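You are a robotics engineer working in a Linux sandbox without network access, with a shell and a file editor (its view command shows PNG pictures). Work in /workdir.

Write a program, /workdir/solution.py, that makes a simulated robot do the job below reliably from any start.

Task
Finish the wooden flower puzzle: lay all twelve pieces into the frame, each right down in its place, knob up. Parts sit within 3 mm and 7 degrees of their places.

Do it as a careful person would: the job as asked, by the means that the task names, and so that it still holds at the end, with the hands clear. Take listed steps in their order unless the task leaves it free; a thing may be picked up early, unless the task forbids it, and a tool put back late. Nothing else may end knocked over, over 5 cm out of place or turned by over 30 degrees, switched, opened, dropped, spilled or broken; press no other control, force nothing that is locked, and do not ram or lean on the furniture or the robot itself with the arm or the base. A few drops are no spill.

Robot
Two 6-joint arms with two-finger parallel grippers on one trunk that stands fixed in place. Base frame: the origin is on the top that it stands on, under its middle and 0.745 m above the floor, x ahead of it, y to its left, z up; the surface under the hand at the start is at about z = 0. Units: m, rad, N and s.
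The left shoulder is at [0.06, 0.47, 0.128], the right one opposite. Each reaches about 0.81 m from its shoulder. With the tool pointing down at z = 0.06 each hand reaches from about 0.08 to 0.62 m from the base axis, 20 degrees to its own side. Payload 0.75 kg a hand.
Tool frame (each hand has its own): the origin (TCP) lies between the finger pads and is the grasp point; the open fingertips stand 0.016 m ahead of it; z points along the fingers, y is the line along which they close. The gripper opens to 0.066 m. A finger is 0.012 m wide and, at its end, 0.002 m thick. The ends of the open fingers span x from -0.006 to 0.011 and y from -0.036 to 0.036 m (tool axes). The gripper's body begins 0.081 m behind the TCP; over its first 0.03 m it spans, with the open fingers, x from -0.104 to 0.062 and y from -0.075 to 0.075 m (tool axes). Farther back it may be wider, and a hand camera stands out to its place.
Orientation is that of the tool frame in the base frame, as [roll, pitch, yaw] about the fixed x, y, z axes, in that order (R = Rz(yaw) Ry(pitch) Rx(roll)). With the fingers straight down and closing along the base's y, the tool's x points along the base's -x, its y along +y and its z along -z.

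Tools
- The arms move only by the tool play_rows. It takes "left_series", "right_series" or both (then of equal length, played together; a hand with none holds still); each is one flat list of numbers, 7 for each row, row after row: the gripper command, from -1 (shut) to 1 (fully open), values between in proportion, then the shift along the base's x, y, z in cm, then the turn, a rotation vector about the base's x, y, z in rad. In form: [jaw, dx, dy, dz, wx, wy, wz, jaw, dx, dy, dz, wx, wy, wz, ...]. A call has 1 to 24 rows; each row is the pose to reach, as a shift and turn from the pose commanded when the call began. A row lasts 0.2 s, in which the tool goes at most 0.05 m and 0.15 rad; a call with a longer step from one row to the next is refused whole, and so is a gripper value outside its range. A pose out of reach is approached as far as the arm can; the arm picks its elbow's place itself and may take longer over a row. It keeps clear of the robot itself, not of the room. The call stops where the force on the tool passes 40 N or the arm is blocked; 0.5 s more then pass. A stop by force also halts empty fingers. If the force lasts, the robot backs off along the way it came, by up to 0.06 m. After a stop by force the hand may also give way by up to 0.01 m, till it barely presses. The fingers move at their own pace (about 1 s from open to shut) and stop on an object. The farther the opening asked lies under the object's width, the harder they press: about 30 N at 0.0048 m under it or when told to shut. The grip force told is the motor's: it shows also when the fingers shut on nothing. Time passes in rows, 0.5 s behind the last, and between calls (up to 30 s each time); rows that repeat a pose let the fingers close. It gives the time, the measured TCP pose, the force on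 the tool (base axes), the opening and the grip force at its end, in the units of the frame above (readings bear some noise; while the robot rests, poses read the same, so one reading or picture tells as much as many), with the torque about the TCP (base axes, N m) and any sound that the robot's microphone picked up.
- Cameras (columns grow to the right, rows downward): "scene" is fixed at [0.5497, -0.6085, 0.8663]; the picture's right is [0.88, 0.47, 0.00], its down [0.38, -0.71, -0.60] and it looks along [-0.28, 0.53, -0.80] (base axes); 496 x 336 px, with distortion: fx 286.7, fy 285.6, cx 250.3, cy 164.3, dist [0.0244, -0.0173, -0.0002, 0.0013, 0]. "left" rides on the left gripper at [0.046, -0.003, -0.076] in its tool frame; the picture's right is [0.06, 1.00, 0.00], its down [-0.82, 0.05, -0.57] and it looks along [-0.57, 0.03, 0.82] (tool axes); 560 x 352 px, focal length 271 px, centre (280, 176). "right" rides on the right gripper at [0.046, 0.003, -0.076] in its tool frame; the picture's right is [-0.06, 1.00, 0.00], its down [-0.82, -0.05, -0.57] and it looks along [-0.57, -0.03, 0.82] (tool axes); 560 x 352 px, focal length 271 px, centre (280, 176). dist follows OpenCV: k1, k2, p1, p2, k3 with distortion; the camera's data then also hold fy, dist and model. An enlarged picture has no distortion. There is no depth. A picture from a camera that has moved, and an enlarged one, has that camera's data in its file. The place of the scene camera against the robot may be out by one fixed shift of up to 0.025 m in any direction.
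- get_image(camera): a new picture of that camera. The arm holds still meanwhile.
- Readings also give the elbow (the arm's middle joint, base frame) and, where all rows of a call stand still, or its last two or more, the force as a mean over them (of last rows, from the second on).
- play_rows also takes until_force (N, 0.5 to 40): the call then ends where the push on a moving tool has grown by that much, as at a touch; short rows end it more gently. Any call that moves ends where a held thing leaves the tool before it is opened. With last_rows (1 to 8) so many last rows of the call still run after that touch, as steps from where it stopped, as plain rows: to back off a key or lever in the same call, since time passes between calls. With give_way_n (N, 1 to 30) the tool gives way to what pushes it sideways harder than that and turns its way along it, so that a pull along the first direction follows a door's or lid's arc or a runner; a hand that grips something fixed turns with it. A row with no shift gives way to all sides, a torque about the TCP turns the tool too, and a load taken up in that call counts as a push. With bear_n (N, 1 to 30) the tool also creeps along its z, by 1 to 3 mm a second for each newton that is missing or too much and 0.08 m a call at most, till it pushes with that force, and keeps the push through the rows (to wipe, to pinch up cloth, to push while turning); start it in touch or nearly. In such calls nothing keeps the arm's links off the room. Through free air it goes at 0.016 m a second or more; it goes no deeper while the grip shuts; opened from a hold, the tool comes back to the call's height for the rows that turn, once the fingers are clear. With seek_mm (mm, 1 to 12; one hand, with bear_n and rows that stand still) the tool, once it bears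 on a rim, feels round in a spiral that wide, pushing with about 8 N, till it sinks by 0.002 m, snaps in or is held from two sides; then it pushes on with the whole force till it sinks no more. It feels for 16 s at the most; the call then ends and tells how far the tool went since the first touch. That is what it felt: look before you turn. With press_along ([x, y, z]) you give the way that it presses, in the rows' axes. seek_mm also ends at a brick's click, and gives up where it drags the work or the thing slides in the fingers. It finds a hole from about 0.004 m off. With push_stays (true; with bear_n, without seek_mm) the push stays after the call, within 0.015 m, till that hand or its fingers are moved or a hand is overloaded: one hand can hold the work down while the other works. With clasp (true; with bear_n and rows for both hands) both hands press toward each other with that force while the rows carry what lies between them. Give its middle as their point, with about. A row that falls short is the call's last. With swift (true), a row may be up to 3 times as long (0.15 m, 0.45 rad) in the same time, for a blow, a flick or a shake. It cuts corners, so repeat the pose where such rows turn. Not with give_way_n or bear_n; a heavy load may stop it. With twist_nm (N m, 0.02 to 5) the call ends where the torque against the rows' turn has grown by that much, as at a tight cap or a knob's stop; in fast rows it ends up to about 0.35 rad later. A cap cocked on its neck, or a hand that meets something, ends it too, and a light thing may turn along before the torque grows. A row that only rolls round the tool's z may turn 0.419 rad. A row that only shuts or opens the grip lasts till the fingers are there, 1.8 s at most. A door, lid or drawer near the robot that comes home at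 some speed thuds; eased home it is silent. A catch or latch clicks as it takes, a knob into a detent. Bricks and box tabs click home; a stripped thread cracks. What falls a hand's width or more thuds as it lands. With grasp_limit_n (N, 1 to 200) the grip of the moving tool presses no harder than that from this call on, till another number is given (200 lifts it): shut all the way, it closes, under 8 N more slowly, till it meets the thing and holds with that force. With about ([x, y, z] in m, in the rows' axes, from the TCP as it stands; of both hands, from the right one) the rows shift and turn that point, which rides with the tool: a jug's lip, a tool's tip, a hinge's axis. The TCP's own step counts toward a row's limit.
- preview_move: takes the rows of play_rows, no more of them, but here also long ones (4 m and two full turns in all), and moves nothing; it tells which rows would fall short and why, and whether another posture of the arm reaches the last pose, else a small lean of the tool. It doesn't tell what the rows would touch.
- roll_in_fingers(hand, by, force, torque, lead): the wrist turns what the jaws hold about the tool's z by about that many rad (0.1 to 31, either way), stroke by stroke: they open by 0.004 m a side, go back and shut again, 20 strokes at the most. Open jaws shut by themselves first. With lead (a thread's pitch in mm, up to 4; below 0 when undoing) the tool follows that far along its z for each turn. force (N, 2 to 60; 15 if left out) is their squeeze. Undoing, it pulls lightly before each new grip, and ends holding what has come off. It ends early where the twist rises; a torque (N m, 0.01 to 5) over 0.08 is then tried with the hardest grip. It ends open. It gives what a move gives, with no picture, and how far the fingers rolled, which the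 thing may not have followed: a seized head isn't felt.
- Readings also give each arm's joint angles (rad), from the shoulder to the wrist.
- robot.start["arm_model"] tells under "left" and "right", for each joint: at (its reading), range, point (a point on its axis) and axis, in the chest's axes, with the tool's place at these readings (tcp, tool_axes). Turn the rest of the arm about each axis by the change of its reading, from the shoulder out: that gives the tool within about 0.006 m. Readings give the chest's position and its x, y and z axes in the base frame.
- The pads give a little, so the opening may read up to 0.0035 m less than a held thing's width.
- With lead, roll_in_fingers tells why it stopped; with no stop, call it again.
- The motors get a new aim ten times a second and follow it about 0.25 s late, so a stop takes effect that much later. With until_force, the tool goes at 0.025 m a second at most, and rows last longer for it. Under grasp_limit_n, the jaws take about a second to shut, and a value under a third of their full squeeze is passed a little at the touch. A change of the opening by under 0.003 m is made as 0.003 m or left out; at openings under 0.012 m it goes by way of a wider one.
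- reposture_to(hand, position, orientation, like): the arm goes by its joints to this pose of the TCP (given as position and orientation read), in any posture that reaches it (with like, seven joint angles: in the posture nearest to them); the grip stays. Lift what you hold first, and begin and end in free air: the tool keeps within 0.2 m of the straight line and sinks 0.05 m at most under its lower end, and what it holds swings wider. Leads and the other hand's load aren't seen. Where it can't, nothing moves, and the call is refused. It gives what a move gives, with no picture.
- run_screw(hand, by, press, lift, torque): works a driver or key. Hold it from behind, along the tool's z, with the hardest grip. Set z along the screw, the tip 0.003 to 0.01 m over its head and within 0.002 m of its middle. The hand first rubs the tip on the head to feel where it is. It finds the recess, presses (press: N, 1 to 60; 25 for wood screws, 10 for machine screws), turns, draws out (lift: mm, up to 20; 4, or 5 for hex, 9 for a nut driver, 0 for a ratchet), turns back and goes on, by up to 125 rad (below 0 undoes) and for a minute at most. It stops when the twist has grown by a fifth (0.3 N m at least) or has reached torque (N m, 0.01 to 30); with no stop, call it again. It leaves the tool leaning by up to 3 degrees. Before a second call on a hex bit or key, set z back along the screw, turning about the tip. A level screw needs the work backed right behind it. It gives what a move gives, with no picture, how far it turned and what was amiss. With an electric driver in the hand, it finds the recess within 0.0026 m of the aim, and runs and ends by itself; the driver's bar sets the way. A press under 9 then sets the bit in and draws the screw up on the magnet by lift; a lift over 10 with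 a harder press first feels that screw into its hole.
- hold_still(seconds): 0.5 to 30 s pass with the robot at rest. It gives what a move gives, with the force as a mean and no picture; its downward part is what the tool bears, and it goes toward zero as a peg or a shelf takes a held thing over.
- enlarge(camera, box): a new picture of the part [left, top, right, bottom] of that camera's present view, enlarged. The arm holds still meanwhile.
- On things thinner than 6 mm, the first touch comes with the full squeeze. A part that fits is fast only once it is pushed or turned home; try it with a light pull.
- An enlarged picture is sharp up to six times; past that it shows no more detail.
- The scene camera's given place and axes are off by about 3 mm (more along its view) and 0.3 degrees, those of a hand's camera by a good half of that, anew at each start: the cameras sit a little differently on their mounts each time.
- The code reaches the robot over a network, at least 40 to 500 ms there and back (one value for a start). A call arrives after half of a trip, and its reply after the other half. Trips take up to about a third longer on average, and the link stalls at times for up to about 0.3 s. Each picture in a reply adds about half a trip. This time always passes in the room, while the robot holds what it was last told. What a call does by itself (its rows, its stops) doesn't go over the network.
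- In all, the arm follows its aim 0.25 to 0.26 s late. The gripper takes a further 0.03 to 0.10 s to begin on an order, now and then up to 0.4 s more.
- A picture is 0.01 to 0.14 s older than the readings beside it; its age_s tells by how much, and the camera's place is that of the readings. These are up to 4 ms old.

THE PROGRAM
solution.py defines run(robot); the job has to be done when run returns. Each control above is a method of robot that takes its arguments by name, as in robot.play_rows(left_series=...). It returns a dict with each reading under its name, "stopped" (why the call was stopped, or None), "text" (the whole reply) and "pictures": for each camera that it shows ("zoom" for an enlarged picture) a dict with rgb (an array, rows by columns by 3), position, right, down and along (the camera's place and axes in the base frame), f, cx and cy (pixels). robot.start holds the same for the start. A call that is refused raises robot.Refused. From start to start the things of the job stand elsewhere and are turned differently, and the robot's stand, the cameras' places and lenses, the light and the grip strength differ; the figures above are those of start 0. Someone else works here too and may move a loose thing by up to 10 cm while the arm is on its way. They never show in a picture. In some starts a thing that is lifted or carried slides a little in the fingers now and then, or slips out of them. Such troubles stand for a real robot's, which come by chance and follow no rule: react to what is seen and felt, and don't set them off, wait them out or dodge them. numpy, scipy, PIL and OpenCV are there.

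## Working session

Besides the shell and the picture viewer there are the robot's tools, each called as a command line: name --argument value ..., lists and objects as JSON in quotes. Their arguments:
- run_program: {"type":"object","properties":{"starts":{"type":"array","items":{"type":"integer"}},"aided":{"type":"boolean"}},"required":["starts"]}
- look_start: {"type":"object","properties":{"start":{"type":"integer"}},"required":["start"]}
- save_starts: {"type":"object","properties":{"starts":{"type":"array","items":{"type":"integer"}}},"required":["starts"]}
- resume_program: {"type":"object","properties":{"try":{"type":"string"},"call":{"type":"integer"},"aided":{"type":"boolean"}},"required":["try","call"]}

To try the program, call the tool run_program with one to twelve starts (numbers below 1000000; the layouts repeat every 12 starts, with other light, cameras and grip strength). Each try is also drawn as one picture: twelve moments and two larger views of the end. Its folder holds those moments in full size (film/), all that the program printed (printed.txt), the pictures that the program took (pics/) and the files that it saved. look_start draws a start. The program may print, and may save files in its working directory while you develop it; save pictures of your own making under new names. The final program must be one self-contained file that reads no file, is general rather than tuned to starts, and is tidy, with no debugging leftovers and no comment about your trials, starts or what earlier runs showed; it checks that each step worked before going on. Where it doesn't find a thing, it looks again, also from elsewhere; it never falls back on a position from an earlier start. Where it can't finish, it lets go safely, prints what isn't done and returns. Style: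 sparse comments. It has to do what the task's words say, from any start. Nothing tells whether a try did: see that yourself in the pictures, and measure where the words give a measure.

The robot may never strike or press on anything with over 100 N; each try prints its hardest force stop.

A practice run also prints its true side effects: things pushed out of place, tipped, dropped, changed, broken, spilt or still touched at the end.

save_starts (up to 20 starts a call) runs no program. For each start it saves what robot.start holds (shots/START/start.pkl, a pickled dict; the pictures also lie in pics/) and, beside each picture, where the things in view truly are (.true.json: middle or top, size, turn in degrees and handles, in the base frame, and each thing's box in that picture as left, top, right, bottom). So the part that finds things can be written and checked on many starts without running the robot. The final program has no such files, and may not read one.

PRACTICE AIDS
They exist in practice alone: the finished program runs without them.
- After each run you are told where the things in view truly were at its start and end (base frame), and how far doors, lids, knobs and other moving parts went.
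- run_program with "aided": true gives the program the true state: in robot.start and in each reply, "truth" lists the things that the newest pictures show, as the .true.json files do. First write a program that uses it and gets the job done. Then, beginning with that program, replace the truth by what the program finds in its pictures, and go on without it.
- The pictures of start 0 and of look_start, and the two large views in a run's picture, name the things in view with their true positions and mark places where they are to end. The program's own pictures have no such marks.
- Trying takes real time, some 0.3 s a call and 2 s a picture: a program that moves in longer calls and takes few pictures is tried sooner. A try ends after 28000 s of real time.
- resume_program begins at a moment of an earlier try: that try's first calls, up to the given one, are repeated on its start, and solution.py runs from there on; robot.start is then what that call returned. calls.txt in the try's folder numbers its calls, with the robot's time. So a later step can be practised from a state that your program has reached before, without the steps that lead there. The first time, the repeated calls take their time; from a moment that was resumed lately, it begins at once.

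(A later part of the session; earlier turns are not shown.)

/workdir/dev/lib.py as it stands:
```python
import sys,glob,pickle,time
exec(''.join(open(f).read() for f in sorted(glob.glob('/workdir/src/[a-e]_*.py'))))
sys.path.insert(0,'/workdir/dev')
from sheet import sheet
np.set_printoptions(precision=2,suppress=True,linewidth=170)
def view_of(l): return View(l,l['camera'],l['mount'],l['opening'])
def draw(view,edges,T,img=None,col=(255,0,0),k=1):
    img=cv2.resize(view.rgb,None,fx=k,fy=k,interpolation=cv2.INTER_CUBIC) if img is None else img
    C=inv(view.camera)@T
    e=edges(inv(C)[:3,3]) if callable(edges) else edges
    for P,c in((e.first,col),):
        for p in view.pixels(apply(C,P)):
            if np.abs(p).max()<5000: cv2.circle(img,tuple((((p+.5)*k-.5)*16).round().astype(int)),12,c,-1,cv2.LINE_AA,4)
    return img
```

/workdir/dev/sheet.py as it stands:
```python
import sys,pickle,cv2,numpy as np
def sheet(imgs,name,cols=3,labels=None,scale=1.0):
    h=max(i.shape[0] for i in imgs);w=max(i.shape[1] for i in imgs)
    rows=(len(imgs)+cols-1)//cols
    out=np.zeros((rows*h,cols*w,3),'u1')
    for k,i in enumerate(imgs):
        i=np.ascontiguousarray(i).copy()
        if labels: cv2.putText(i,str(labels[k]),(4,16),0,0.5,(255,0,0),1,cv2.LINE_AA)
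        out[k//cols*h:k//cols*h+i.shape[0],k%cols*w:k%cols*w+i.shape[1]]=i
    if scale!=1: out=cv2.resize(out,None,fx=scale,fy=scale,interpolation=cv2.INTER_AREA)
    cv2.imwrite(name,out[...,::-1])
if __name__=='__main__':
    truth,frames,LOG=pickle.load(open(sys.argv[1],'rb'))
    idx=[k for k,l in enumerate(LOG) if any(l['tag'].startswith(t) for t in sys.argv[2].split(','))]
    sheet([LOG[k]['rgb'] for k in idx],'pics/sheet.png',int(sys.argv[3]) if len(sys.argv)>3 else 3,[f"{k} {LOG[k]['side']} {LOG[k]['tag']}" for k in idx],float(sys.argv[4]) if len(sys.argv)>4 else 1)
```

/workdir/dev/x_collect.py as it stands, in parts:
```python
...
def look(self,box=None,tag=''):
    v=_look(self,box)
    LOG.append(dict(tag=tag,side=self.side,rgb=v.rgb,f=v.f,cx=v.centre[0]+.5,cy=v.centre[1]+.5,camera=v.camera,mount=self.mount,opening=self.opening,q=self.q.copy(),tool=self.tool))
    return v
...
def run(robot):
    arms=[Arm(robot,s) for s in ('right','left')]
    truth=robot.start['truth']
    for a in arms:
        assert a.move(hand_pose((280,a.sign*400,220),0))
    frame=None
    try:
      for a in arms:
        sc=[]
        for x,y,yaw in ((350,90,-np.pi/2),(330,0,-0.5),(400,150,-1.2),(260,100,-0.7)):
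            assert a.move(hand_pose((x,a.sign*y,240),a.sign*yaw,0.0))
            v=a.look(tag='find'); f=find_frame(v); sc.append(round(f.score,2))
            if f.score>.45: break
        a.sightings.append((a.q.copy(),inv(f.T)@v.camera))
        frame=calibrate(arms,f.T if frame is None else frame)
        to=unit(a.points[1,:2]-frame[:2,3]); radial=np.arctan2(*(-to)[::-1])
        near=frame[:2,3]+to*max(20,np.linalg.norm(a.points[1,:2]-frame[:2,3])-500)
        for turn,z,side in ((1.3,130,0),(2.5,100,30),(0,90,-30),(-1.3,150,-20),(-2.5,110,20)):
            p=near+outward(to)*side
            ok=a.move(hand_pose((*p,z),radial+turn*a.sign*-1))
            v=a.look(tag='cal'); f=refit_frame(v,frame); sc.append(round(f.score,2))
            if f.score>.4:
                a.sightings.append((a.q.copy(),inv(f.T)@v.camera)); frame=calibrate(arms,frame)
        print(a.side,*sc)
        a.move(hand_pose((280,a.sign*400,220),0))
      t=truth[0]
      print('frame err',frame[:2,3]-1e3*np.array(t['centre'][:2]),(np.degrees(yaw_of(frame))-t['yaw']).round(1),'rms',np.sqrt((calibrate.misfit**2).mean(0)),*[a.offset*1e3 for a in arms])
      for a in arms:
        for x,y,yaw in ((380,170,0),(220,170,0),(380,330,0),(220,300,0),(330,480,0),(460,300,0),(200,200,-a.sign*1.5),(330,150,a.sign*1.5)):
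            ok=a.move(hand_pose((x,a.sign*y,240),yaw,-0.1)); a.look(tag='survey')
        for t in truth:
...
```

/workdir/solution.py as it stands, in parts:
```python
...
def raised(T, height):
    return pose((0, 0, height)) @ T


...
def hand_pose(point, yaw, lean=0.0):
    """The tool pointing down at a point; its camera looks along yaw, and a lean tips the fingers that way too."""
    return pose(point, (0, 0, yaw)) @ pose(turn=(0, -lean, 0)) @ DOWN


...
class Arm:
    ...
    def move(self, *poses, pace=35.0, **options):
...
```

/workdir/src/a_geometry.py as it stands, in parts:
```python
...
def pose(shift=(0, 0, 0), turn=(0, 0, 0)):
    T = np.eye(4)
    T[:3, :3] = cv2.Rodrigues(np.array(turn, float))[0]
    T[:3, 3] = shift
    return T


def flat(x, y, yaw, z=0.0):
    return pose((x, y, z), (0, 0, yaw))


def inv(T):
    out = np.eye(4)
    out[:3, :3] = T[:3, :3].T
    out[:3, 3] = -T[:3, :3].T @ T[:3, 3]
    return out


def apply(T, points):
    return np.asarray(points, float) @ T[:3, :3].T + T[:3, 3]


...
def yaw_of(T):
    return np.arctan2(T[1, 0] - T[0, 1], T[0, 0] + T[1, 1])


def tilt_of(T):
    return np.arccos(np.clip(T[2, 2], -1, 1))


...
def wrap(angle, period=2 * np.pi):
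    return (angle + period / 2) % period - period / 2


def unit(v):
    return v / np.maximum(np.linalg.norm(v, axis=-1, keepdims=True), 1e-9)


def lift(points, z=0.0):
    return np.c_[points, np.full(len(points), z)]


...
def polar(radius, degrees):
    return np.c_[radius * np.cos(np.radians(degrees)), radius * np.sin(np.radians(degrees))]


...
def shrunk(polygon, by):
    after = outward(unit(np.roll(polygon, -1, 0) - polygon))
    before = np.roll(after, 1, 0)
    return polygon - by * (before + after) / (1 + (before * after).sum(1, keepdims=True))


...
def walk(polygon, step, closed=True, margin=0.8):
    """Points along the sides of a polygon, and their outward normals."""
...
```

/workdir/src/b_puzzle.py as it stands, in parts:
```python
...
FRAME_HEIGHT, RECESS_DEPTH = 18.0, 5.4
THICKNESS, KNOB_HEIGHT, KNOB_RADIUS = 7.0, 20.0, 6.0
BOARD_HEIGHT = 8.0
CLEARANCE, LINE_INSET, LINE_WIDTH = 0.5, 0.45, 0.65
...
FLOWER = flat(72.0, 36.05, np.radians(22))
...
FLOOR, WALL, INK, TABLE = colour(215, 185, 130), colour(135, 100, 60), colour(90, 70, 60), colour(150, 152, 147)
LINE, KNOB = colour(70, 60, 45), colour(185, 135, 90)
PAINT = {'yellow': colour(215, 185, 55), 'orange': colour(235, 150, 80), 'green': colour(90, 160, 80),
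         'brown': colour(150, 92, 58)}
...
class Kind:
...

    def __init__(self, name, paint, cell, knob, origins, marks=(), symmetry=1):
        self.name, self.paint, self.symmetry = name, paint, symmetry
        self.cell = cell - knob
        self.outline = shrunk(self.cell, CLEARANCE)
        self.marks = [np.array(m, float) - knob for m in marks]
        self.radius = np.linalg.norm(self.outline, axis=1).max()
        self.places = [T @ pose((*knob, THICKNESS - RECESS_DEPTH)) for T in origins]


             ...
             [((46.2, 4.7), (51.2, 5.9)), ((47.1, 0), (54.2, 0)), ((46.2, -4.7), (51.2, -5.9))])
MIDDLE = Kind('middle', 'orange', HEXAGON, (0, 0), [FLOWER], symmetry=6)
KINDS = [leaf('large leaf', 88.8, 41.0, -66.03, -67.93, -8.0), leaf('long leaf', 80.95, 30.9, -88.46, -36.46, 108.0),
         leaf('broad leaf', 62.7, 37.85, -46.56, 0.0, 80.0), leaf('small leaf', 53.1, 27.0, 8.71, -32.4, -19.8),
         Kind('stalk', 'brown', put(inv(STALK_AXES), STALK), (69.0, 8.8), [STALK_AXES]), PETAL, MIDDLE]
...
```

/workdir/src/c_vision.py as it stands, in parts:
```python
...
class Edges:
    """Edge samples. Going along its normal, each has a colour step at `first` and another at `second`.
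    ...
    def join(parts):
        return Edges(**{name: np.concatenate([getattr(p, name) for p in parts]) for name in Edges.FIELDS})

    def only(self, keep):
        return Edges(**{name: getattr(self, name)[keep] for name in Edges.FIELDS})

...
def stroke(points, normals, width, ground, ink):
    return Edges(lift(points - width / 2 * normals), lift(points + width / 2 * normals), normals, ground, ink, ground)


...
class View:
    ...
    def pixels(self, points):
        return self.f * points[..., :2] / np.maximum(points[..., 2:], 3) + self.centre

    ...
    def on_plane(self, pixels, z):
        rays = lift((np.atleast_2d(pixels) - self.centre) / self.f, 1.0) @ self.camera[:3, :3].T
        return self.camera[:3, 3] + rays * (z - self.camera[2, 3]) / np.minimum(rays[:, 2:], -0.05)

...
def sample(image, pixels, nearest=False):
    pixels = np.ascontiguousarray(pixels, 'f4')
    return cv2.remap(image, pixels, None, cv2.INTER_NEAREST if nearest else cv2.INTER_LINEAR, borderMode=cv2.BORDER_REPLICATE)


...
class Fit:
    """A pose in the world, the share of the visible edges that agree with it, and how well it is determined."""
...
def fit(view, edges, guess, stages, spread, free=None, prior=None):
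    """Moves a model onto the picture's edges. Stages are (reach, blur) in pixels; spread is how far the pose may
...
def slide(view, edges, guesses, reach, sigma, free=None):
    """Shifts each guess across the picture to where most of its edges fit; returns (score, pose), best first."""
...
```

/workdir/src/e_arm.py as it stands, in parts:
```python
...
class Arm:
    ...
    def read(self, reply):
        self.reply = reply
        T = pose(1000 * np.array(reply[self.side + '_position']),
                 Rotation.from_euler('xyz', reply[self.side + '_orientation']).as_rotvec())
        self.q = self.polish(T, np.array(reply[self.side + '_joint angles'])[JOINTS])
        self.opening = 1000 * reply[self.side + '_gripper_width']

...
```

View /workdir/pics/sheet.png

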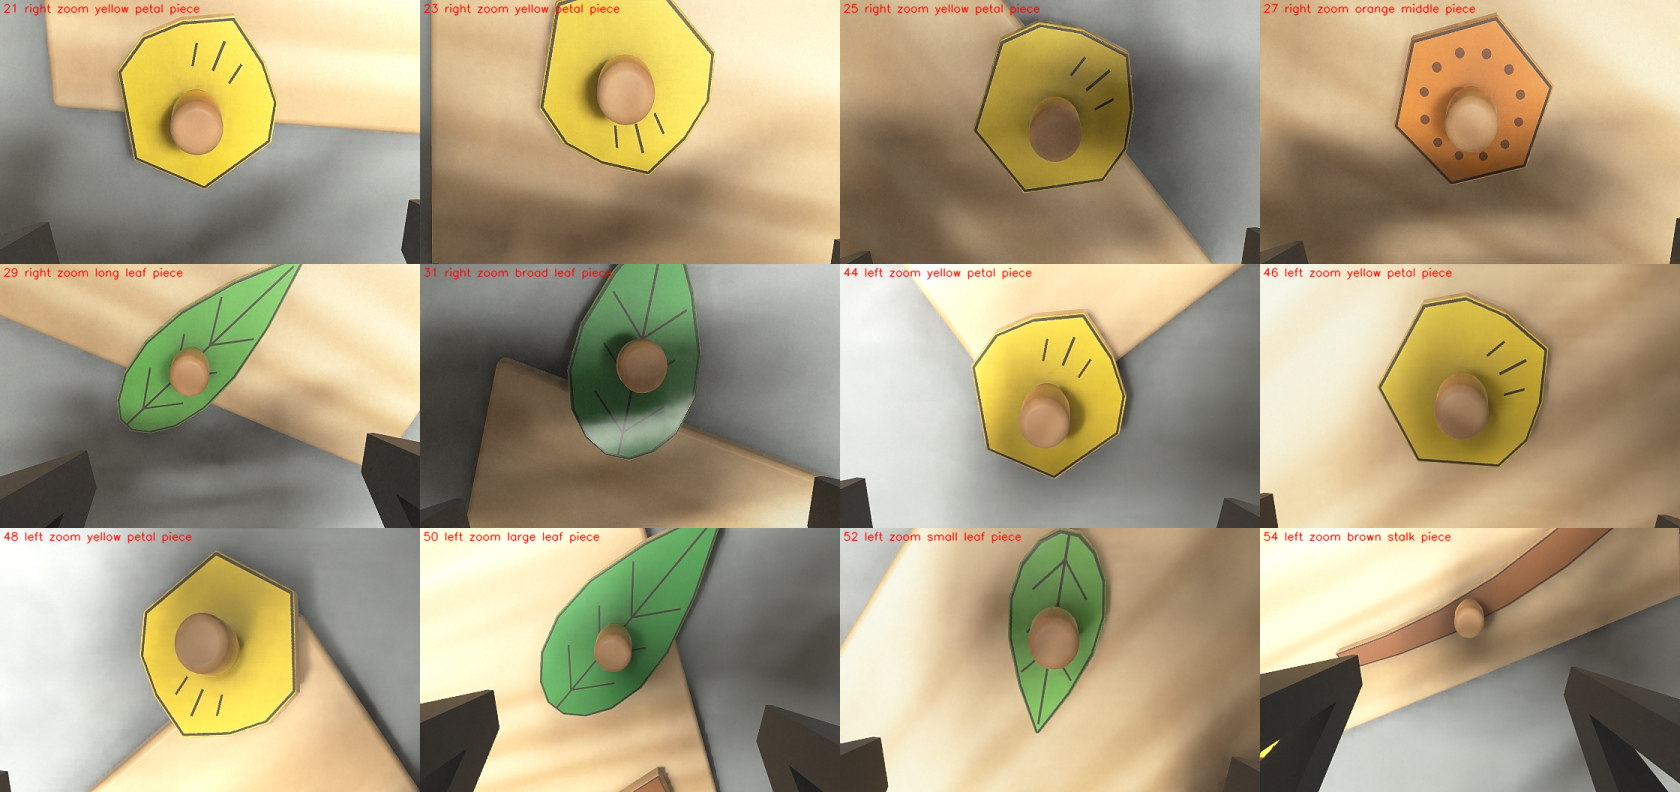

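```bash
cd /workdir && cat > src/d_pieces.py <<'EOF'
# ---------------------------------------------------------------- finding the pieces


def face_edges(kind):
    paint = PAINT[kind.paint]
    points, normals = walk(shrunk(kind.outline, LINE_INSET), 1.5 + kind.radius / 60, margin=0.6)
    half = LINE_WIDTH / 2 * normals
    parts = [Edges(lift(points - half), lift(points + half), normals, paint, LINE, FLOOR)]
    parts += [stroke(*walk(mark, 3, False), LINE_WIDTH, paint, LINE) for mark in kind.marks]
    for dot in kind.dots:
        normals = polar(1.0, np.arange(0, 360, 120))
        parts.append(Edges(lift(dot + normals), lift(dot + normals), normals, LINE, paint, paint))
    return Edges.join(parts)


def behind_knob(points, eye, margin=0.7):
    """Which points the knob hides from the eye, in the piece's axes."""
    rays = eye - points
    top = np.clip((KNOB_HEIGHT - points[:, 2]) / np.maximum(rays[:, 2], 1), 0, 1)
    s = np.clip(-(points[:, :2] * rays[:, :2]).sum(1) / np.maximum((rays[:, :2] ** 2).sum(1), 1e-9), 0, top)
    return np.linalg.norm(points[:, :2] + s[:, None] * rays[:, :2], axis=1) < KNOB_RADIUS + margin


def knob_edges(kind, eye):
    """The knob's silhouette against the paint."""
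    away = np.degrees(np.arctan2(-eye[1], -eye[0]))
    ring = polar(1.0, away + np.linspace(-90, 90, 13))
    steep = np.arctan2(np.hypot(*eye[:2]), eye[2]) * np.cos(np.radians(np.linspace(-90, 90, 13)))[:, None]
    points = np.c_[ring * (KNOB_RADIUS - KNOB_ROUNDING * (1 - np.cos(steep))), KNOB_HEIGHT - KNOB_ROUNDING * (1 - np.sin(steep))]
    paint = PAINT[kind.paint]
    foot = lift(-ring[1:-1:2] * KNOB_RADIUS, 0.5)
    sides = np.array([(*ring[k] * KNOB_RADIUS, z) for k in (0, -1) for z in (5, 9, 13)])
    return Edges.join([Edges(points, points, ring, KNOB, paint, paint), Edges(foot, foot, -ring[1:-1:2], KNOB, paint, paint),
                       Edges(sides, sides, unit(sides[:, :2]), KNOB, paint, paint, tangent=(0, 0, 1))])


def piece_edges(kind, knob=True):
    face = face_edges(kind)

    def seen_from(eye):
        visible = face.only(~behind_knob(face.first, eye))
        return Edges.join([visible, knob_edges(kind, eye)]) if knob else visible
    return seen_from


EDGES = {kind: piece_edges(kind) for kind in KINDS}
FACES = {kind: piece_edges(kind, False) for kind in KINDS}


def narrowing(reach):
    """Stages of a fit that starts this many pixels off."""
    return [(r, max(0.8, round(r / 5, 1))) for r in (reach, 0.7 * reach, 0.5 * reach, 0.35 * reach) if r > 3] + [(3, 0.8), (2, 0.8)]


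def search_piece(view, kind, point, reach=12.0, spread=(10, 10, 4, 0.2, 0.2, 0.3), tries=4):
    """The best fit of a kind at any turn, with its knob near a point."""
    scale = view.f / apply(inv(view.camera), point)[2]
    step = 3.5 / kind.radius
    guesses = [flat(*point[:2], yaw, point[2]) for yaw in np.arange(0, 2 * np.pi / kind.symmetry, step)]
    starts = []
    for _, T in slide(view, FACES[kind], guesses, reach * scale, max(1.0, round(0.9 * scale, 1))):
        if len(starts) < tries and all(abs(wrap(yaw_of(T) - yaw_of(S), 2 * np.pi / kind.symmetry)) > 1.5 * step for S in starts):
            starts.append(flat(*view.on_plane(view.pixels(apply(inv(view.camera), T[:3, 3])), point[2])[0, :2], yaw_of(T), point[2]))
    fits = [fit(view, EDGES[kind], T, narrowing(4 * scale), spread) for T in starts]
    return max(fits, key=lambda f: f.score, default=Fit(None))


EOF
python - <<'EOF'
s=open('/workdir/src/b_puzzle.py').read()
s=s.replace("THICKNESS, KNOB_HEIGHT, KNOB_RADIUS = 7.0, 20.0, 6.0","THICKNESS, KNOB_HEIGHT, KNOB_RADIUS, KNOB_ROUNDING = 7.0, 20.0, 6.0, 2.0")
s=s.replace("marks=(), symmetry=1):\n        self.name, self.paint, self.symmetry = name, paint, symmetry","marks=(), dots=(), symmetry=1):\n        self.name, self.paint, self.dots, self.symmetry = name, paint, dots, symmetry")
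s=s.replace("[FLOWER], symmetry=6)","[FLOWER], dots=polar(12.0, np.arange(15, 360, 30)), symmetry=6)")
open('/workdir/src/b_puzzle.py','w').write(s)
EOF
cat >> dev/lib.py <<'EOF'
def kind_of(name): return next(k for k in KINDS if k.name in name)
EOF
cat > dev/t6.py <<'EOF'
exec(open('/workdir/dev/lib.py').read())
out=[];imgs=[]
for st in (0,1,3,4):
  truth,frame,LOG=pickle.load(open(f'runs/010_start{st}/log.pkl','rb'))
  for i,l in enumerate(LOG):
    if not l['tag'].startswith('zoom'): continue
    t=l['truth'];k=kind_of(t['name']);v=view_of(l)
    c=np.array(t['centre'])*1e3; c[2]-=6.5
    t0=time.time();f=search_piece(v,k,c)
    print(st,i,k.name,round(f.score,2),f.count,f.T[:3,3]-c,'yaw',np.degrees(wrap(yaw_of(f.T)-np.radians(t['yaw']))).round(1),'tilt',np.degrees(tilt_of(f.T)).round(1),t['tilt'],round(time.time()-t0,2))
    out.append((st,i,k.name,f.T,f.score))
    if st==0: imgs.append(draw(v,EDGES[k],f.T))
pickle.dump(out,open('dev/t6.pkl','wb'))
sheet(imgs,'pics/sheet.png',3)
EOF
python dev/t6.py
```

```text
0 21 petal 0.66 91 [-3.53 -3.97 -0.86] yaw -0.4 tilt 0.8 0 0.25
0 23 petal 0.24 79 [-5.99 -1.7  -2.63] yaw -152.5 tilt 5.2 0 0.23
0 25 petal 0.61 91 [-1.07 -0.45 -2.25] yaw -0.5 tilt 0.8 0 0.23
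0 27 middle 0.43 117 [-4.09 -1.99 -0.64] yaw 120.1 tilt 1.6 0 0.11
0 29 long leaf 0.52 124 [ 1.59 -6.47 -3.23] yaw 0.2 tilt 1.6 0 0.43
0 31 broad leaf 0.43 101 [ 0.02  1.54 -2.  ] yaw -0.6 tilt 9.4 10 0.33
0 44 petal 0.62 91 [ 1.86 -3.05 -1.44] yaw -0.3 tilt 0.4 0 0.22
0 46 petal 0.62 91 [ 0.78 -3.54 -1.79] yaw -0.1 tilt 0.7 0 0.22
0 48 petal 0.32 91 [ 2.59  1.63 -1.85] yaw 0.0 tilt 14.6 21 0.22
0 50 large leaf 0.56 137 [ 4.61 -7.29 -3.13] yaw 0.4 tilt 1.3 0 0.5
0 52 small leaf 0.47 95 [-1.04  1.64 -4.86] yaw -0.0 tilt 0.9 0 0.27
0 54 stalk 0.54 100 [ 6.64 -4.24 -4.16] yaw -0.5 tilt 7.4 0 0.47
1 21 petal 0.58 91 [-5.35 -0.41 -1.12] yaw -0.6 tilt 0.6 0 0.22
1 23 petal 0.57 91 [-4.1  -2.48 -0.69] yaw -0.3 tilt 0.5 0 0.24
1 25 petal 0.52 90 [-4.32 -1.68 -0.57] yaw 0.4 tilt 1.1 0 0.22
1 27 middle 0.4 118 [-2.43  0.13 -0.9 ] yaw 179.5 tilt 1.5 0 0.1
1 29 long leaf 0.55 110 [-0.85  4.42 -2.73] yaw -1.6 tilt 17.0 15 0.43
1 31 broad leaf 0.53 105 [-6.07  3.37 -1.38] yaw -0.4 tilt 1.2 0 0.38
1 44 petal 0.54 91 [ 1.38  0.4  -1.32] yaw 0.2 tilt 1.0 0 0.25
1 46 petal 0.52 90 [-1.77 -0.86 -1.35] yaw -0.1 tilt 1.2 0 0.24
1 48 petal 0.32 91 [ 2.56 -0.39 -2.64] yaw -0.7 tilt 0.2 0 0.23
1 50 large leaf 0.53 140 [ 7.06 -6.63 -2.86] yaw 0.3 tilt 1.8 0 0.56
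1 52 small leaf 0.44 96 [ 5.27 -1.33 -5.23] yaw -0.6 tilt 1.5 0 0.28
1 54 stalk 0.51 114 [ 6.91 -1.8  -4.16] yaw 0.4 tilt 6.6 0 0.56
3 21 petal 0.58 91 [-4.61 -7.68 -0.96] yaw -1.0 tilt 0.2 0 0.25
3 23 petal 0.52 83 [-7.2  -3.79 -0.22] yaw -0.9 tilt 0.8 0 0.24
3 25 petal 0.5 90 [-3.82 -4.74 -0.54] yaw -0.9 tilt 1.2 0 0.24
3 27 middle 0.41 116 [-3.1  -3.55 -0.17] yaw -120.8 tilt 1.1 0 0.12
3 29 long leaf 0.55 120 [-8.78 -1.23 -2.23] yaw -1.3 tilt 0.8 0 0.46
3 31 broad leaf 0.39 93 [-6.16 -4.58 -2.  ] yaw -1.6 tilt 13.1 12 0.35
3 44 petal 0.51 89 [ 0.1  -5.73 -0.92] yaw -0.5 tilt 1.0 0 0.23
3 46 petal 0.3 91 [ 5.66 -4.87 -0.79] yaw -60.3 tilt 1.2 0 0.22
3 48 petal 0.52 91 [ 4.45 -4.97 -1.95] yaw -1.2 tilt 0.7 0 0.23
3 50 large leaf 0.55 145 [  9.07 -10.64  -0.44] yaw -1.0 tilt 11.8 12 0.54
3 52 small leaf 0.45 94 [ 5.25  0.99 -4.35] yaw -0.9 tilt 1.5 0 0.27
3 54 stalk 0.46 123 [ 7.01 -9.71 -5.32] yaw -0.9 tilt 13.9 11 0.52
4 21 petal 0.55 91 [ 5.4  -2.65 -1.3 ] yaw -0.3 tilt 0.6 0 0.22
4 23 petal 0.6 91 [ 2.93  2.1  -1.59] yaw 0.2 tilt 0.5 0 0.23
4 25 petal 0.44 91 [ 6.57 -0.46 -2.05] yaw -0.2 tilt 1.0 0 0.23
4 27 middle 0.44 114 [ 5.67  0.13 -0.82] yaw 120.0 tilt 0.7 0 0.12
4 29 long leaf 0.46 126 [12.5   0.78 -3.42] yaw -0.4 tilt 1.9 0 0.46
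4 31 broad leaf 0.46 113 [ 8.24  3.2  -2.71] yaw -0.5 tilt 1.6 0 0.37
4 44 petal 0.62 91 [ 6.59  0.75 -0.52] yaw -0.5 tilt 0.5 0 0.23
4 46 petal 0.27 89 [3.25 0.98 1.25] yaw 152.6 tilt 5.4 0 0.23
4 48 petal 0.63 84 [ 0.28 -5.02 -1.45] yaw -2.2 tilt 25.1 25 0.23
4 50 large leaf 0.57 135 [ 0.36  5.37 -2.22] yaw -0.3 tilt 1.5 0 0.51
4 52 small leaf 0.46 96 [ 3.9  -5.54 -5.26] yaw 0.1 tilt 1.3 0 0.28
4 54 stalk 0.5 123 [-1.13 -2.51 -3.11] yaw 0.5 tilt 6.5 0 0.51
```

View /workdir/pics/sheet.png

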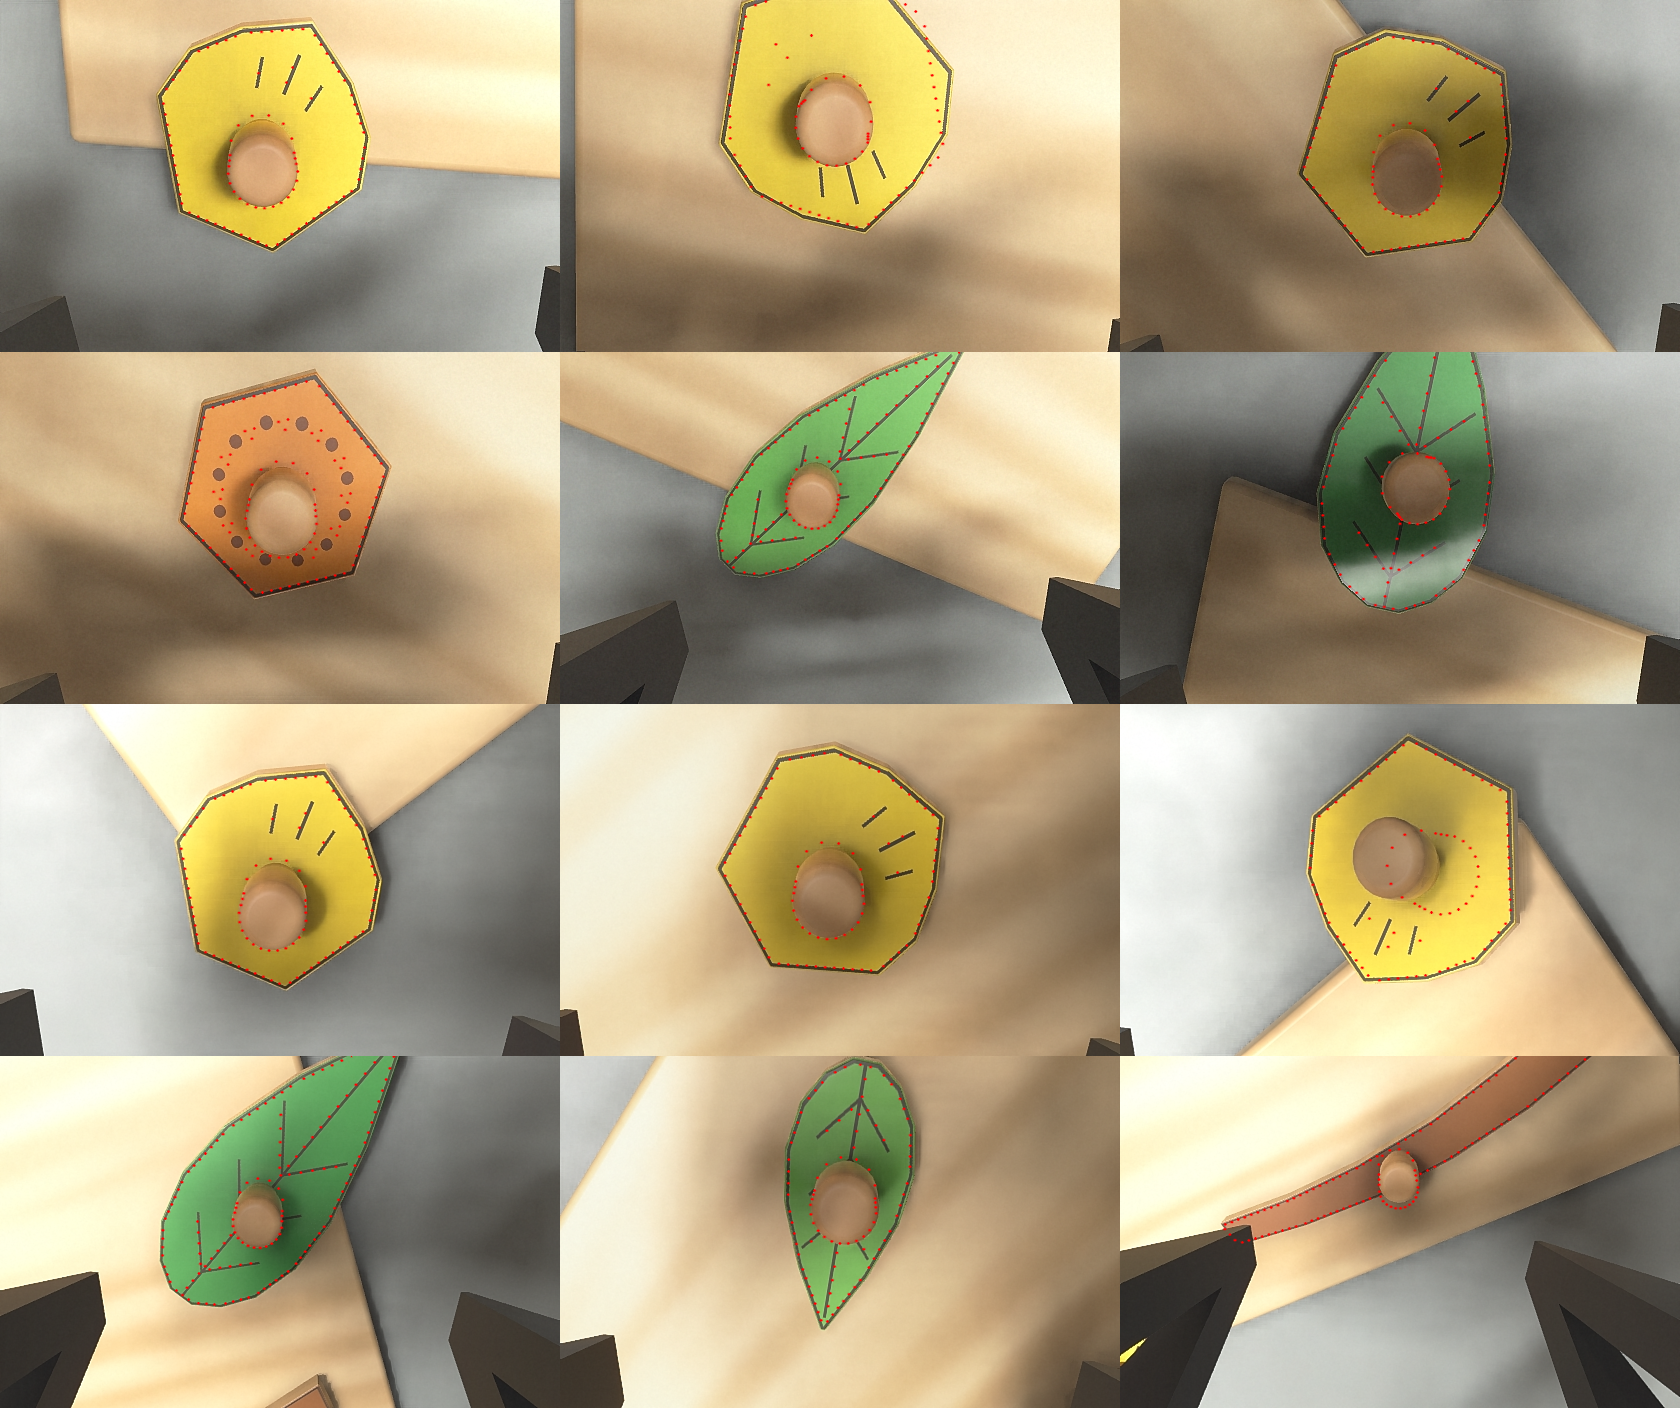

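```bash
cd /workdir && python - <<'EOF'
s=open('dev/x_collect.py').read()
i=s.index("      for a in arms:\n        for x,y,yaw in ((380,170,0)")
head=s[:i]
open('dev/x_head.py','w').write(head)
open('dev/x_side.py','w').write(head+'''      for a in arms:
        for t in truth:
            if 'board' in t['name'] or 'frame' in t['name'] or 'piece' not in t['name'] or t['tilt']: continue
            c=np.array(t['centre'])*1e3
            if (c[1]-frame[1,3])*a.sign<0: continue
            radial=np.arctan2(*(c[:2]-a.points[1,:2])[::-1])
            for turn,back,z,lean in ((0,10,110,0),(2.0*a.sign,0,80,0),(0,130,45,0.35)):
                d=np.array([np.cos(radial+turn),np.sin(radial+turn)])
                T=hand_pose((*(c[:2]-back*d),z),radial+turn,lean)
                if not a.move(raised(T,max(0,90-z)),T): continue
                v=a.look(tag='near '+t['name']); LOG[-1]['truth']=t
                u=v.pixels(apply(inv(v.camera),c)); r=(max(t['size'])*500+8)*271/apply(inv(v.camera),c)[2]
                box=[max(0,u[0]-r),max(0,u[1]-r),min(560,u[0]+r),min(352,u[1]+r)]
                if box[2]-box[0]>20 and box[3]-box[1]>20:
                    a.look([int(b) for b in box],tag=('side ' if lean else 'zoom ')+t['name']); LOG[-1]['truth']=t
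                if lean: a.move(raised(T,50))
        a.move(hand_pose((280,a.sign*400,220),0))
    finally:
        pickle.dump((truth,frame,LOG),open('log.pkl','wb'))
''')
EOF
cat src/[abce]_*.py dev/x_side.py > solution.py; python -c "import solution"
```

```text
(no output)
```

run_program --starts '[4,7]' --aided true

```text
start 4: the program ran to its end; ended at 189 s after 119 calls; force stops 0; side effects: none; picture: runs/011_start4/film.png
truly, at the start (base frame, m): puzzle frame middle [0.33, 0.08, 0.009], turned -90.0 degrees; yellow petal piece middle [0.482, 0.283, 0.022], turned -166.0 degrees; yellow petal piece middle [0.356, 0.318, 0.022], turned -156.0 degrees; yellow petal piece middle [0.276, 0.514, 0.02], turned -17.0 degrees; yellow petal piece middle [0.429, -0.283, 0.022], turned 110.0 degrees; yellow petal piece middle [0.356, -0.305, 0.022], turned -78.0 degrees; yellow petal piece middle [0.083, -0.185, 0.014], turned 129.0 degrees; orange middle piece middle [0.35, -0.145, 0.022], turned -80.0 degrees; large leaf piece middle [0.357, 0.407, 0.022], turned -65.0 degrees; long leaf piece middle [0.406, -0.092, 0.022], turned -175.0 degrees; broad leaf piece middle [0.281, -0.271, 0.022], turned -143.0 degrees; small leaf piece middle [0.275, 0.376, 0.022], turned 91.0 degrees; brown stalk piece middle [0.45, 0.5, 0.022], turned 101.0 degrees; puzzle parts board middle [0.35, 0.388, 0.004], turned -86.0 degrees; puzzle pieces board middle [0.35, -0.215, 0.004], turned -90.0 degrees
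truly, at the end (base frame, m): puzzle frame middle [0.33, 0.08, 0.009], turned -90.0 degrees; yellow petal piece middle [0.482, 0.283, 0.022], turned -166.0 degrees; yellow petal piece middle [0.356, 0.318, 0.022], turned -156.0 degrees; yellow petal piece middle [0.276, 0.514, 0.02], turned -17.0 degrees; yellow petal piece middle [0.405, -0.226, 0.022], turned 121.0 degrees; yellow petal piece middle [0.357, -0.303, 0.022], turned -78.0 degrees; yellow petal piece middle [0.083, -0.185, 0.014], turned 129.0 degrees; orange middle piece middle [0.352, -0.143, 0.022], turned -80.0 degrees; large leaf piece middle [0.357, 0.407, 0.022], turned -65.0 degrees; long leaf piece middle [0.407, -0.091, 0.022], turned -175.0 degrees; broad leaf piece middle [0.284, -0.268, 0.022], turned -144.0 degrees; small leaf piece middle [0.275, 0.376, 0.022], turned 91.0 degrees; brown stalk piece middle [0.45, 0.5, 0.022], turned 101.0 degrees; yellow t-shirt middle [0.305, -0.486, 0.028], its own corners (two of the hem, then the upper outer ends) [[0.242, -0.468, 0.002], [0.271, -0.555, 0.002], [0.301, -0.582, 0.001], [0.261, -0.404, 0.001]], the middle of its top edge [0.405, -0.507, 0.002], 20% lying open; puzzle parts board middle [0.35, 0.388, 0.004], turned -86.0 degrees; puzzle pieces board middle [0.352, -0.213, 0.004], turned -90.0 degrees
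right 0.82 0.78 0.73 0.81 0.82 0.81
left 0.78 0.78 0.79 0.79 0.81 0.75
frame err [6.8 0.4] -0.2 rms [0.2 0.2 0.2 0.9 1.1 0.7] [-28.4  -4.    0.6  70.2 -14.   19.5] [-19.2  -7.3   2.8  39.2 -19.4 -31.3]

start 7: the program crashed; ended at 40 s after 18 calls; force stops 0; side effects: none; picture: runs/011_start7/film.png
truly, at the start (base frame, m): puzzle frame middle [0.326, -0.017, 0.009], turned -87.0 degrees; yellow petal piece middle [0.473, 0.172, 0.019], turned 103.0 degrees; yellow petal piece middle [0.356, 0.186, 0.022], turned -31.0 degrees; yellow petal piece middle [0.236, 0.321, 0.022], turned -23.0 degrees; yellow petal piece middle [0.468, -0.394, 0.022], turned -30.0 degrees; yellow petal piece middle [0.361, -0.368, 0.022], turned -4.0 degrees; yellow petal piece middle [0.262, -0.311, 0.022], turned 23.0 degrees; orange middle piece middle [0.348, -0.23, 0.022], turned -101.0 degrees; large leaf piece middle [0.346, 0.336, 0.022], turned -64.0 degrees; long leaf piece middle [0.48, -0.32, 0.022], turned 175.0 degrees; broad leaf piece middle [0.206, -0.382, 0.018], turned -160.0 degrees; small leaf piece middle [0.257, 0.244, 0.022], turned 71.0 degrees; brown stalk piece middle [0.418, 0.321, 0.022], turned -84.0 degrees; puzzle parts board middle [0.334, 0.282, 0.004], turned -89.0 degrees; puzzle pieces board middle [0.356, -0.333, 0.004], turned -89.0 degrees
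truly, at the end (base frame, m): puzzle frame middle [0.326, -0.017, 0.009], turned -87.0 degrees; yellow petal piece middle [0.473, 0.172, 0.019], turned 103.0 degrees; yellow petal piece middle [0.356, 0.186, 0.022], turned -31.0 degrees; yellow petal piece middle [0.236, 0.321, 0.022], turned -23.0 degrees; yellow petal piece middle [0.468, -0.394, 0.022], turned -30.0 degrees; yellow petal piece middle [0.361, -0.368, 0.022], turned -4.0 degrees; yellow petal piece middle [0.262, -0.311, 0.022], turned 23.0 degrees; orange middle piece middle [0.348, -0.23, 0.022], turned -101.0 degrees; large leaf piece middle [0.346, 0.336, 0.022], turned -64.0 degrees; long leaf piece middle [0.48, -0.32, 0.022], turned 175.0 degrees; broad leaf piece middle [0.206, -0.382, 0.018], turned -160.0 degrees; small leaf piece middle [0.257, 0.244, 0.022], turned 71.0 degrees; brown stalk piece middle [0.418, 0.321, 0.022], turned -84.0 degrees; puzzle pieces board middle [0.356, -0.333, 0.004], turned -89.0 degrees; yellow t-shirt middle [0.305, -0.586, 0.028], its own corners (two of the hem, then the upper outer ends) [[0.242, -0.568, 0.002], [0.271, -0.655, 0.002], [0.301, -0.682, 0.001], [0.261, -0.504, 0.001]], the middle of its top edge [0.405, -0.607, 0.002], 20% lying open; puzzle parts board middle [0.334, 0.282, 0.004], turned -89.0 degrees
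right 0.66 0.7 0.65 0.65 0.72 0.73
Traceback (most recent call last):
  File "solution.py", line 646, in run
    assert a.move(hand_pose((x,a.sign*y,240),a.sign*yaw,0.0))
           ~~~~~~^^^^^^^^^^^^^^^^^^^^^^^^^^^^^^^^^^^^^^^^^^^^
AssertionError
```

```bash
cd /workdir && tail -4 runs/011_start7/calls.txt | cut -c1-300; python dev/sheet.py runs/011_start7/log.pkl find 3; cp pics/sheet.png pics/a.png; python dev/sheet.py runs/011_start4/log.pkl side 3
```

```text
15 31.7 s get_image
16 36.3 s play_rows
17 39.8 s play_rows
18 40.0 s get_image
```

View /workdir/pics/a.png

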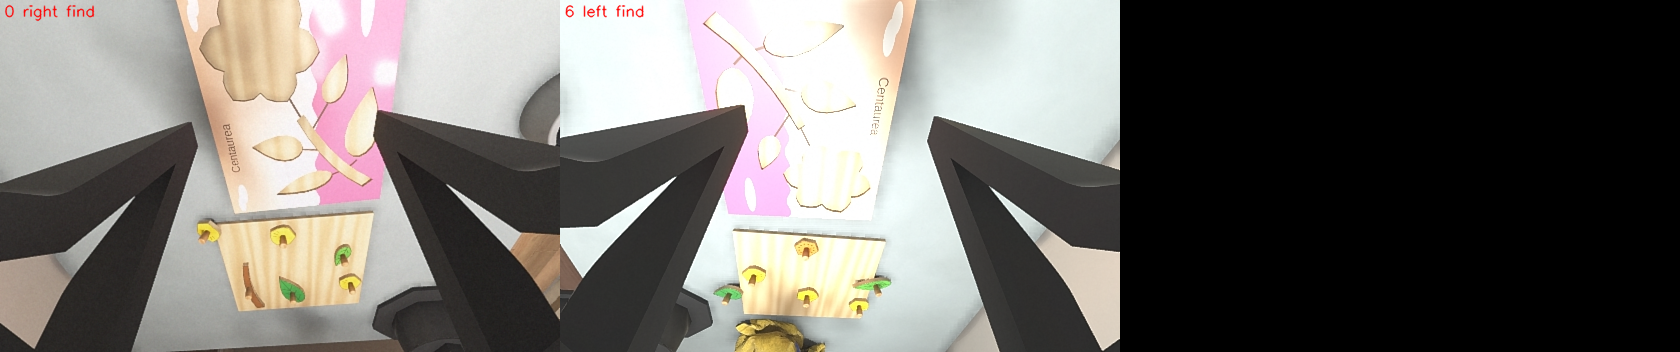

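View /workdir/pics/sheet.png

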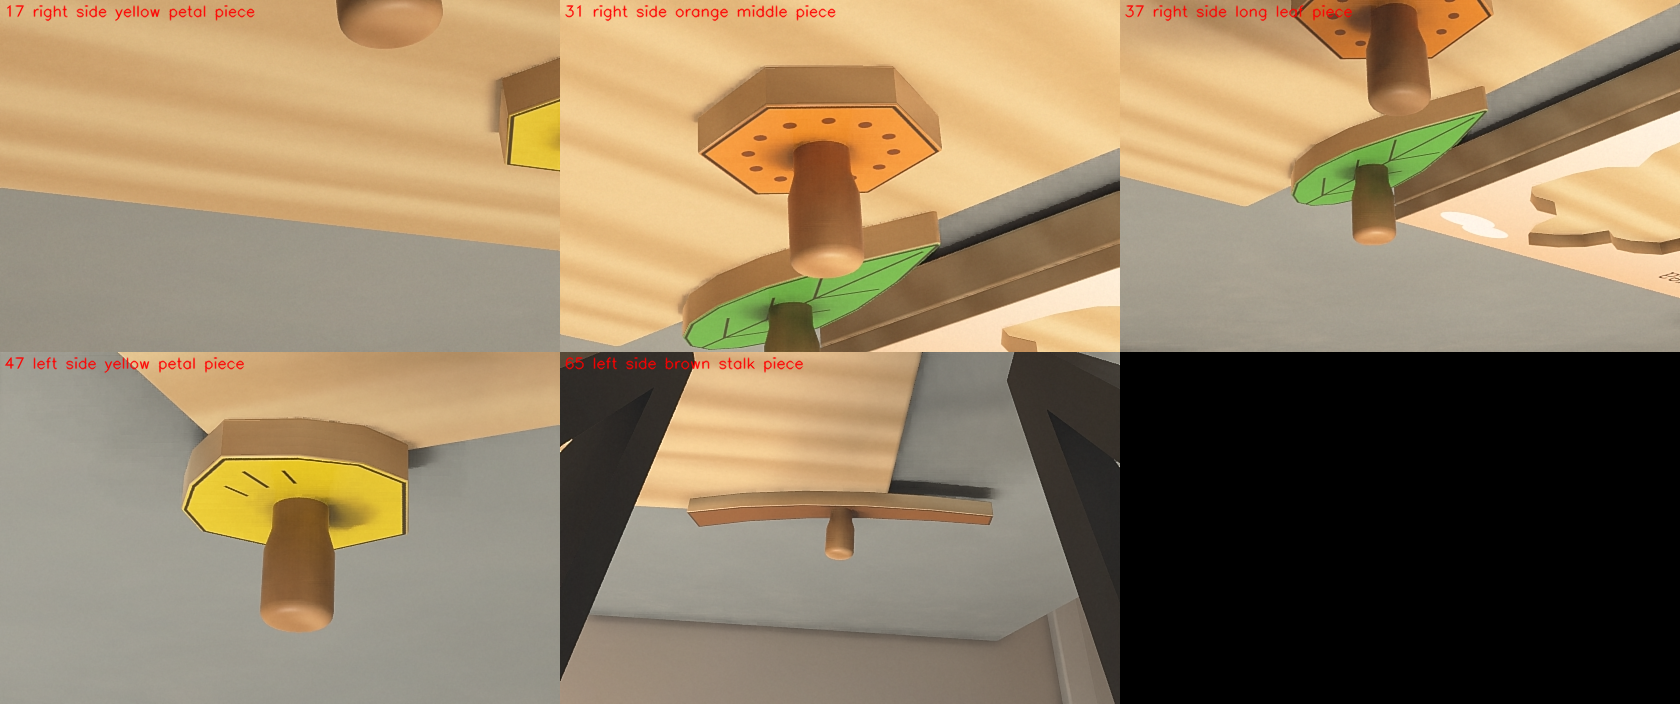

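```bash
cd /workdir && cat > dev/t7.py <<'EOF'
exec(open('/workdir/dev/lib.py').read())
out=[]
for run,st in (('010',0),('010',1),('010',3),('010',4),('011',4)):
  truth,frame,LOG=pickle.load(open(f'runs/{run}_start{st}/log.pkl','rb'))
  for i,l in enumerate(LOG):
    if not l['tag'].startswith(('zoom','side')): continue
    t=l['truth'];k=kind_of(t['name']);v=view_of(l)
    if t['tilt']: continue
    c=np.array(t['centre'])*1e3; c[2]=t['foot_top_z'][0]*1e3+7
    mid=(k.outline.max(0)+k.outline.min(0))/2
    G=flat(*c[:2],np.radians(t['yaw']),c[2])@pose((*-mid,0))
    scale=v.f/apply(inv(v.camera),c)[2]
    s=slide(v,FACES[k],[G],12*scale,round(.9*scale,1))
    if not s: continue
    T=s[0][1];T=flat(*v.on_plane(v.pixels(apply(inv(v.camera),T[:3,3])),c[2])[0,:2],yaw_of(G),c[2])
    f=fit(v,FACES[k],T,narrowing(4*scale),(10,10,4,.004,.004,.1))
    if f.score>.3: out.append(dict(l=l,kind=k.name,T=f.T,z=c[2]-7,tag=l['tag'][:4],id=(run,st,i)))
    print(run,st,i,l['tag'][:4],k.name,round(f.score,2),(f.T[2,3]-c[2]).round(1),end=' | ')
pickle.dump(out,open('dev/t7.pkl','wb'))
imgs=[]
for o in out:
  if o['tag']=='side':
    v=view_of(o['l']);T=o['T'];eye=apply(inv(T),v.camera[:3,3]);s=unit(np.array([-eye[1],eye[0],0]))
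    a,z=np.meshgrid(np.arange(-12,12,.05),np.arange(26,-2,-.05))
    P=a[...,None]*s+z[...,None]*np.array([0,0,1.])
    im=sample(v.rgb,v.pixels(apply(inv(v.camera)@T,P)))
    for g in range(-2,26,2): im[int((26-g)*20)-1,::6]=(255,255,255) if g%10 else (255,0,0)
    for g in range(-10,11,2): im[::6,int((g+12)*20)]=(255,255,255) if g else (255,0,0)
    imgs.append(im); print('elev',np.degrees(np.arctan2(eye[2],np.hypot(*eye[:2]))))
sheet(imgs,'pics/sheet.png',4)
EOF
python dev/t7.py
```

```text
010 0 21 zoom petal 0.76 -0.4 | 010 0 23 zoom petal 0.7 -1.0 | 010 0 25 zoom petal 0.71 -1.8 | 010 0 27 zoom middle 0.49 -0.6 | 010 0 29 zoom long leaf 0.58 -3.1 | 010 0 44 zoom petal 0.74 -1.0 | 010 0 46 zoom petal 0.72 -1.3 | 010 0 50 zoom large leaf 0.61 -2.9 | 010 0 52 zoom small leaf 0.54 -4.1 | 010 0 54 zoom stalk 0.74 -6.1 | 010 1 21 zoom petal 0.74 -0.8 | 010 1 23 zoom petal 0.69 -0.3 | 010 1 25 zoom petal 0.68 -0.5 | 010 1 27 zoom middle 0.48 -0.2 | 010 1 31 zoom broad leaf 0.55 -1.0 | 010 1 44 zoom petal 0.66 -1.3 | 010 1 46 zoom petal 0.65 -1.4 | 010 1 48 zoom petal 0.39 -2.0 | 010 1 50 zoom large leaf 0.58 -3.1 | 010 1 52 zoom small leaf 0.55 -4.7 | 010 1 54 zoom stalk 0.57 -6.6 | 010 3 21 zoom petal 0.69 -0.5 | 010 3 23 zoom petal 0.67 0.1 | 010 3 25 zoom petal 0.63 -0.4 | 010 3 27 zoom middle 0.46 0.0 | 010 3 29 zoom long leaf 0.59 -1.6 | 010 3 44 zoom petal 0.67 -0.9 | 010 3 46 zoom petal 0.62 -1.3 | 010 3 48 zoom petal 0.63 -1.5 | 010 3 52 zoom small leaf 0.51 -4.3 | 010 4 21 zoom petal 0.71 -1.0 | 010 4 23 zoom petal 0.73 -1.2 | 010 4 25 zoom petal 0.51 -2.1 | 010 4 27 zoom middle 0.48 -0.5 | 010 4 29 zoom long leaf 0.51 -3.6 | 010 4 31 zoom broad leaf 0.57 -2.8 | 010 4 44 zoom petal 0.75 -0.0 | 010 4 46 zoom petal 0.72 -1.3 | 010 4 50 zoom large leaf 0.56 -1.7 |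 010 4 52 zoom small leaf 0.49 -5.2 | 010 4 54 zoom stalk 0.39 0.1 | 011 4 13 zoom petal 0.68 -1.4 | 011 4 15 zoom petal 0.0 0.0 | 011 4 17 side petal 0.01 -0.4 | 011 4 19 zoom petal 0.69 -1.6 | 011 4 21 zoom petal 0.75 -1.2 | 011 4 23 zoom petal 0.6 -2.3 | 011 4 25 zoom petal 0.7 -1.8 | 011 4 27 zoom middle 0.51 -1.0 | 011 4 29 zoom middle 0.53 -1.1 | 011 4 31 side middle 0.57 -0.6 | 011 4 33 zoom long leaf 0.56 -3.3 | 011 4 35 zoom long leaf 0.64 -2.4 | 011 4 37 side long leaf 0.65 -1.5 | 011 4 39 zoom broad leaf 0.65 -3.4 | 011 4 41 zoom broad leaf 0.64 -2.2 | 011 4 43 zoom petal 0.7 -0.6 | 011 4 45 zoom petal 0.72 -0.3 | 011 4 47 side petal 0.82 -0.8 | 011 4 49 zoom petal 0.74 -1.5 | 011 4 51 zoom petal 0.73 -1.0 | 011 4 53 zoom large leaf 0.59 -2.9 | 011 4 55 zoom large leaf 0.65 -2.6 | 011 4 57 zoom small leaf 0.66 -6.0 | 011 4 59 zoom small leaf 0.64 -5.1 | 011 4 61 zoom stalk 0.56 -6.4 | 011 4 63 zoom stalk 0.32 3.9 | 011 4 65 side stalk 0.65 -0.5 | elev 23.98284968884171
elev 21.688177719434364
elev 23.776618862153576
elev 24.624892806656824
```

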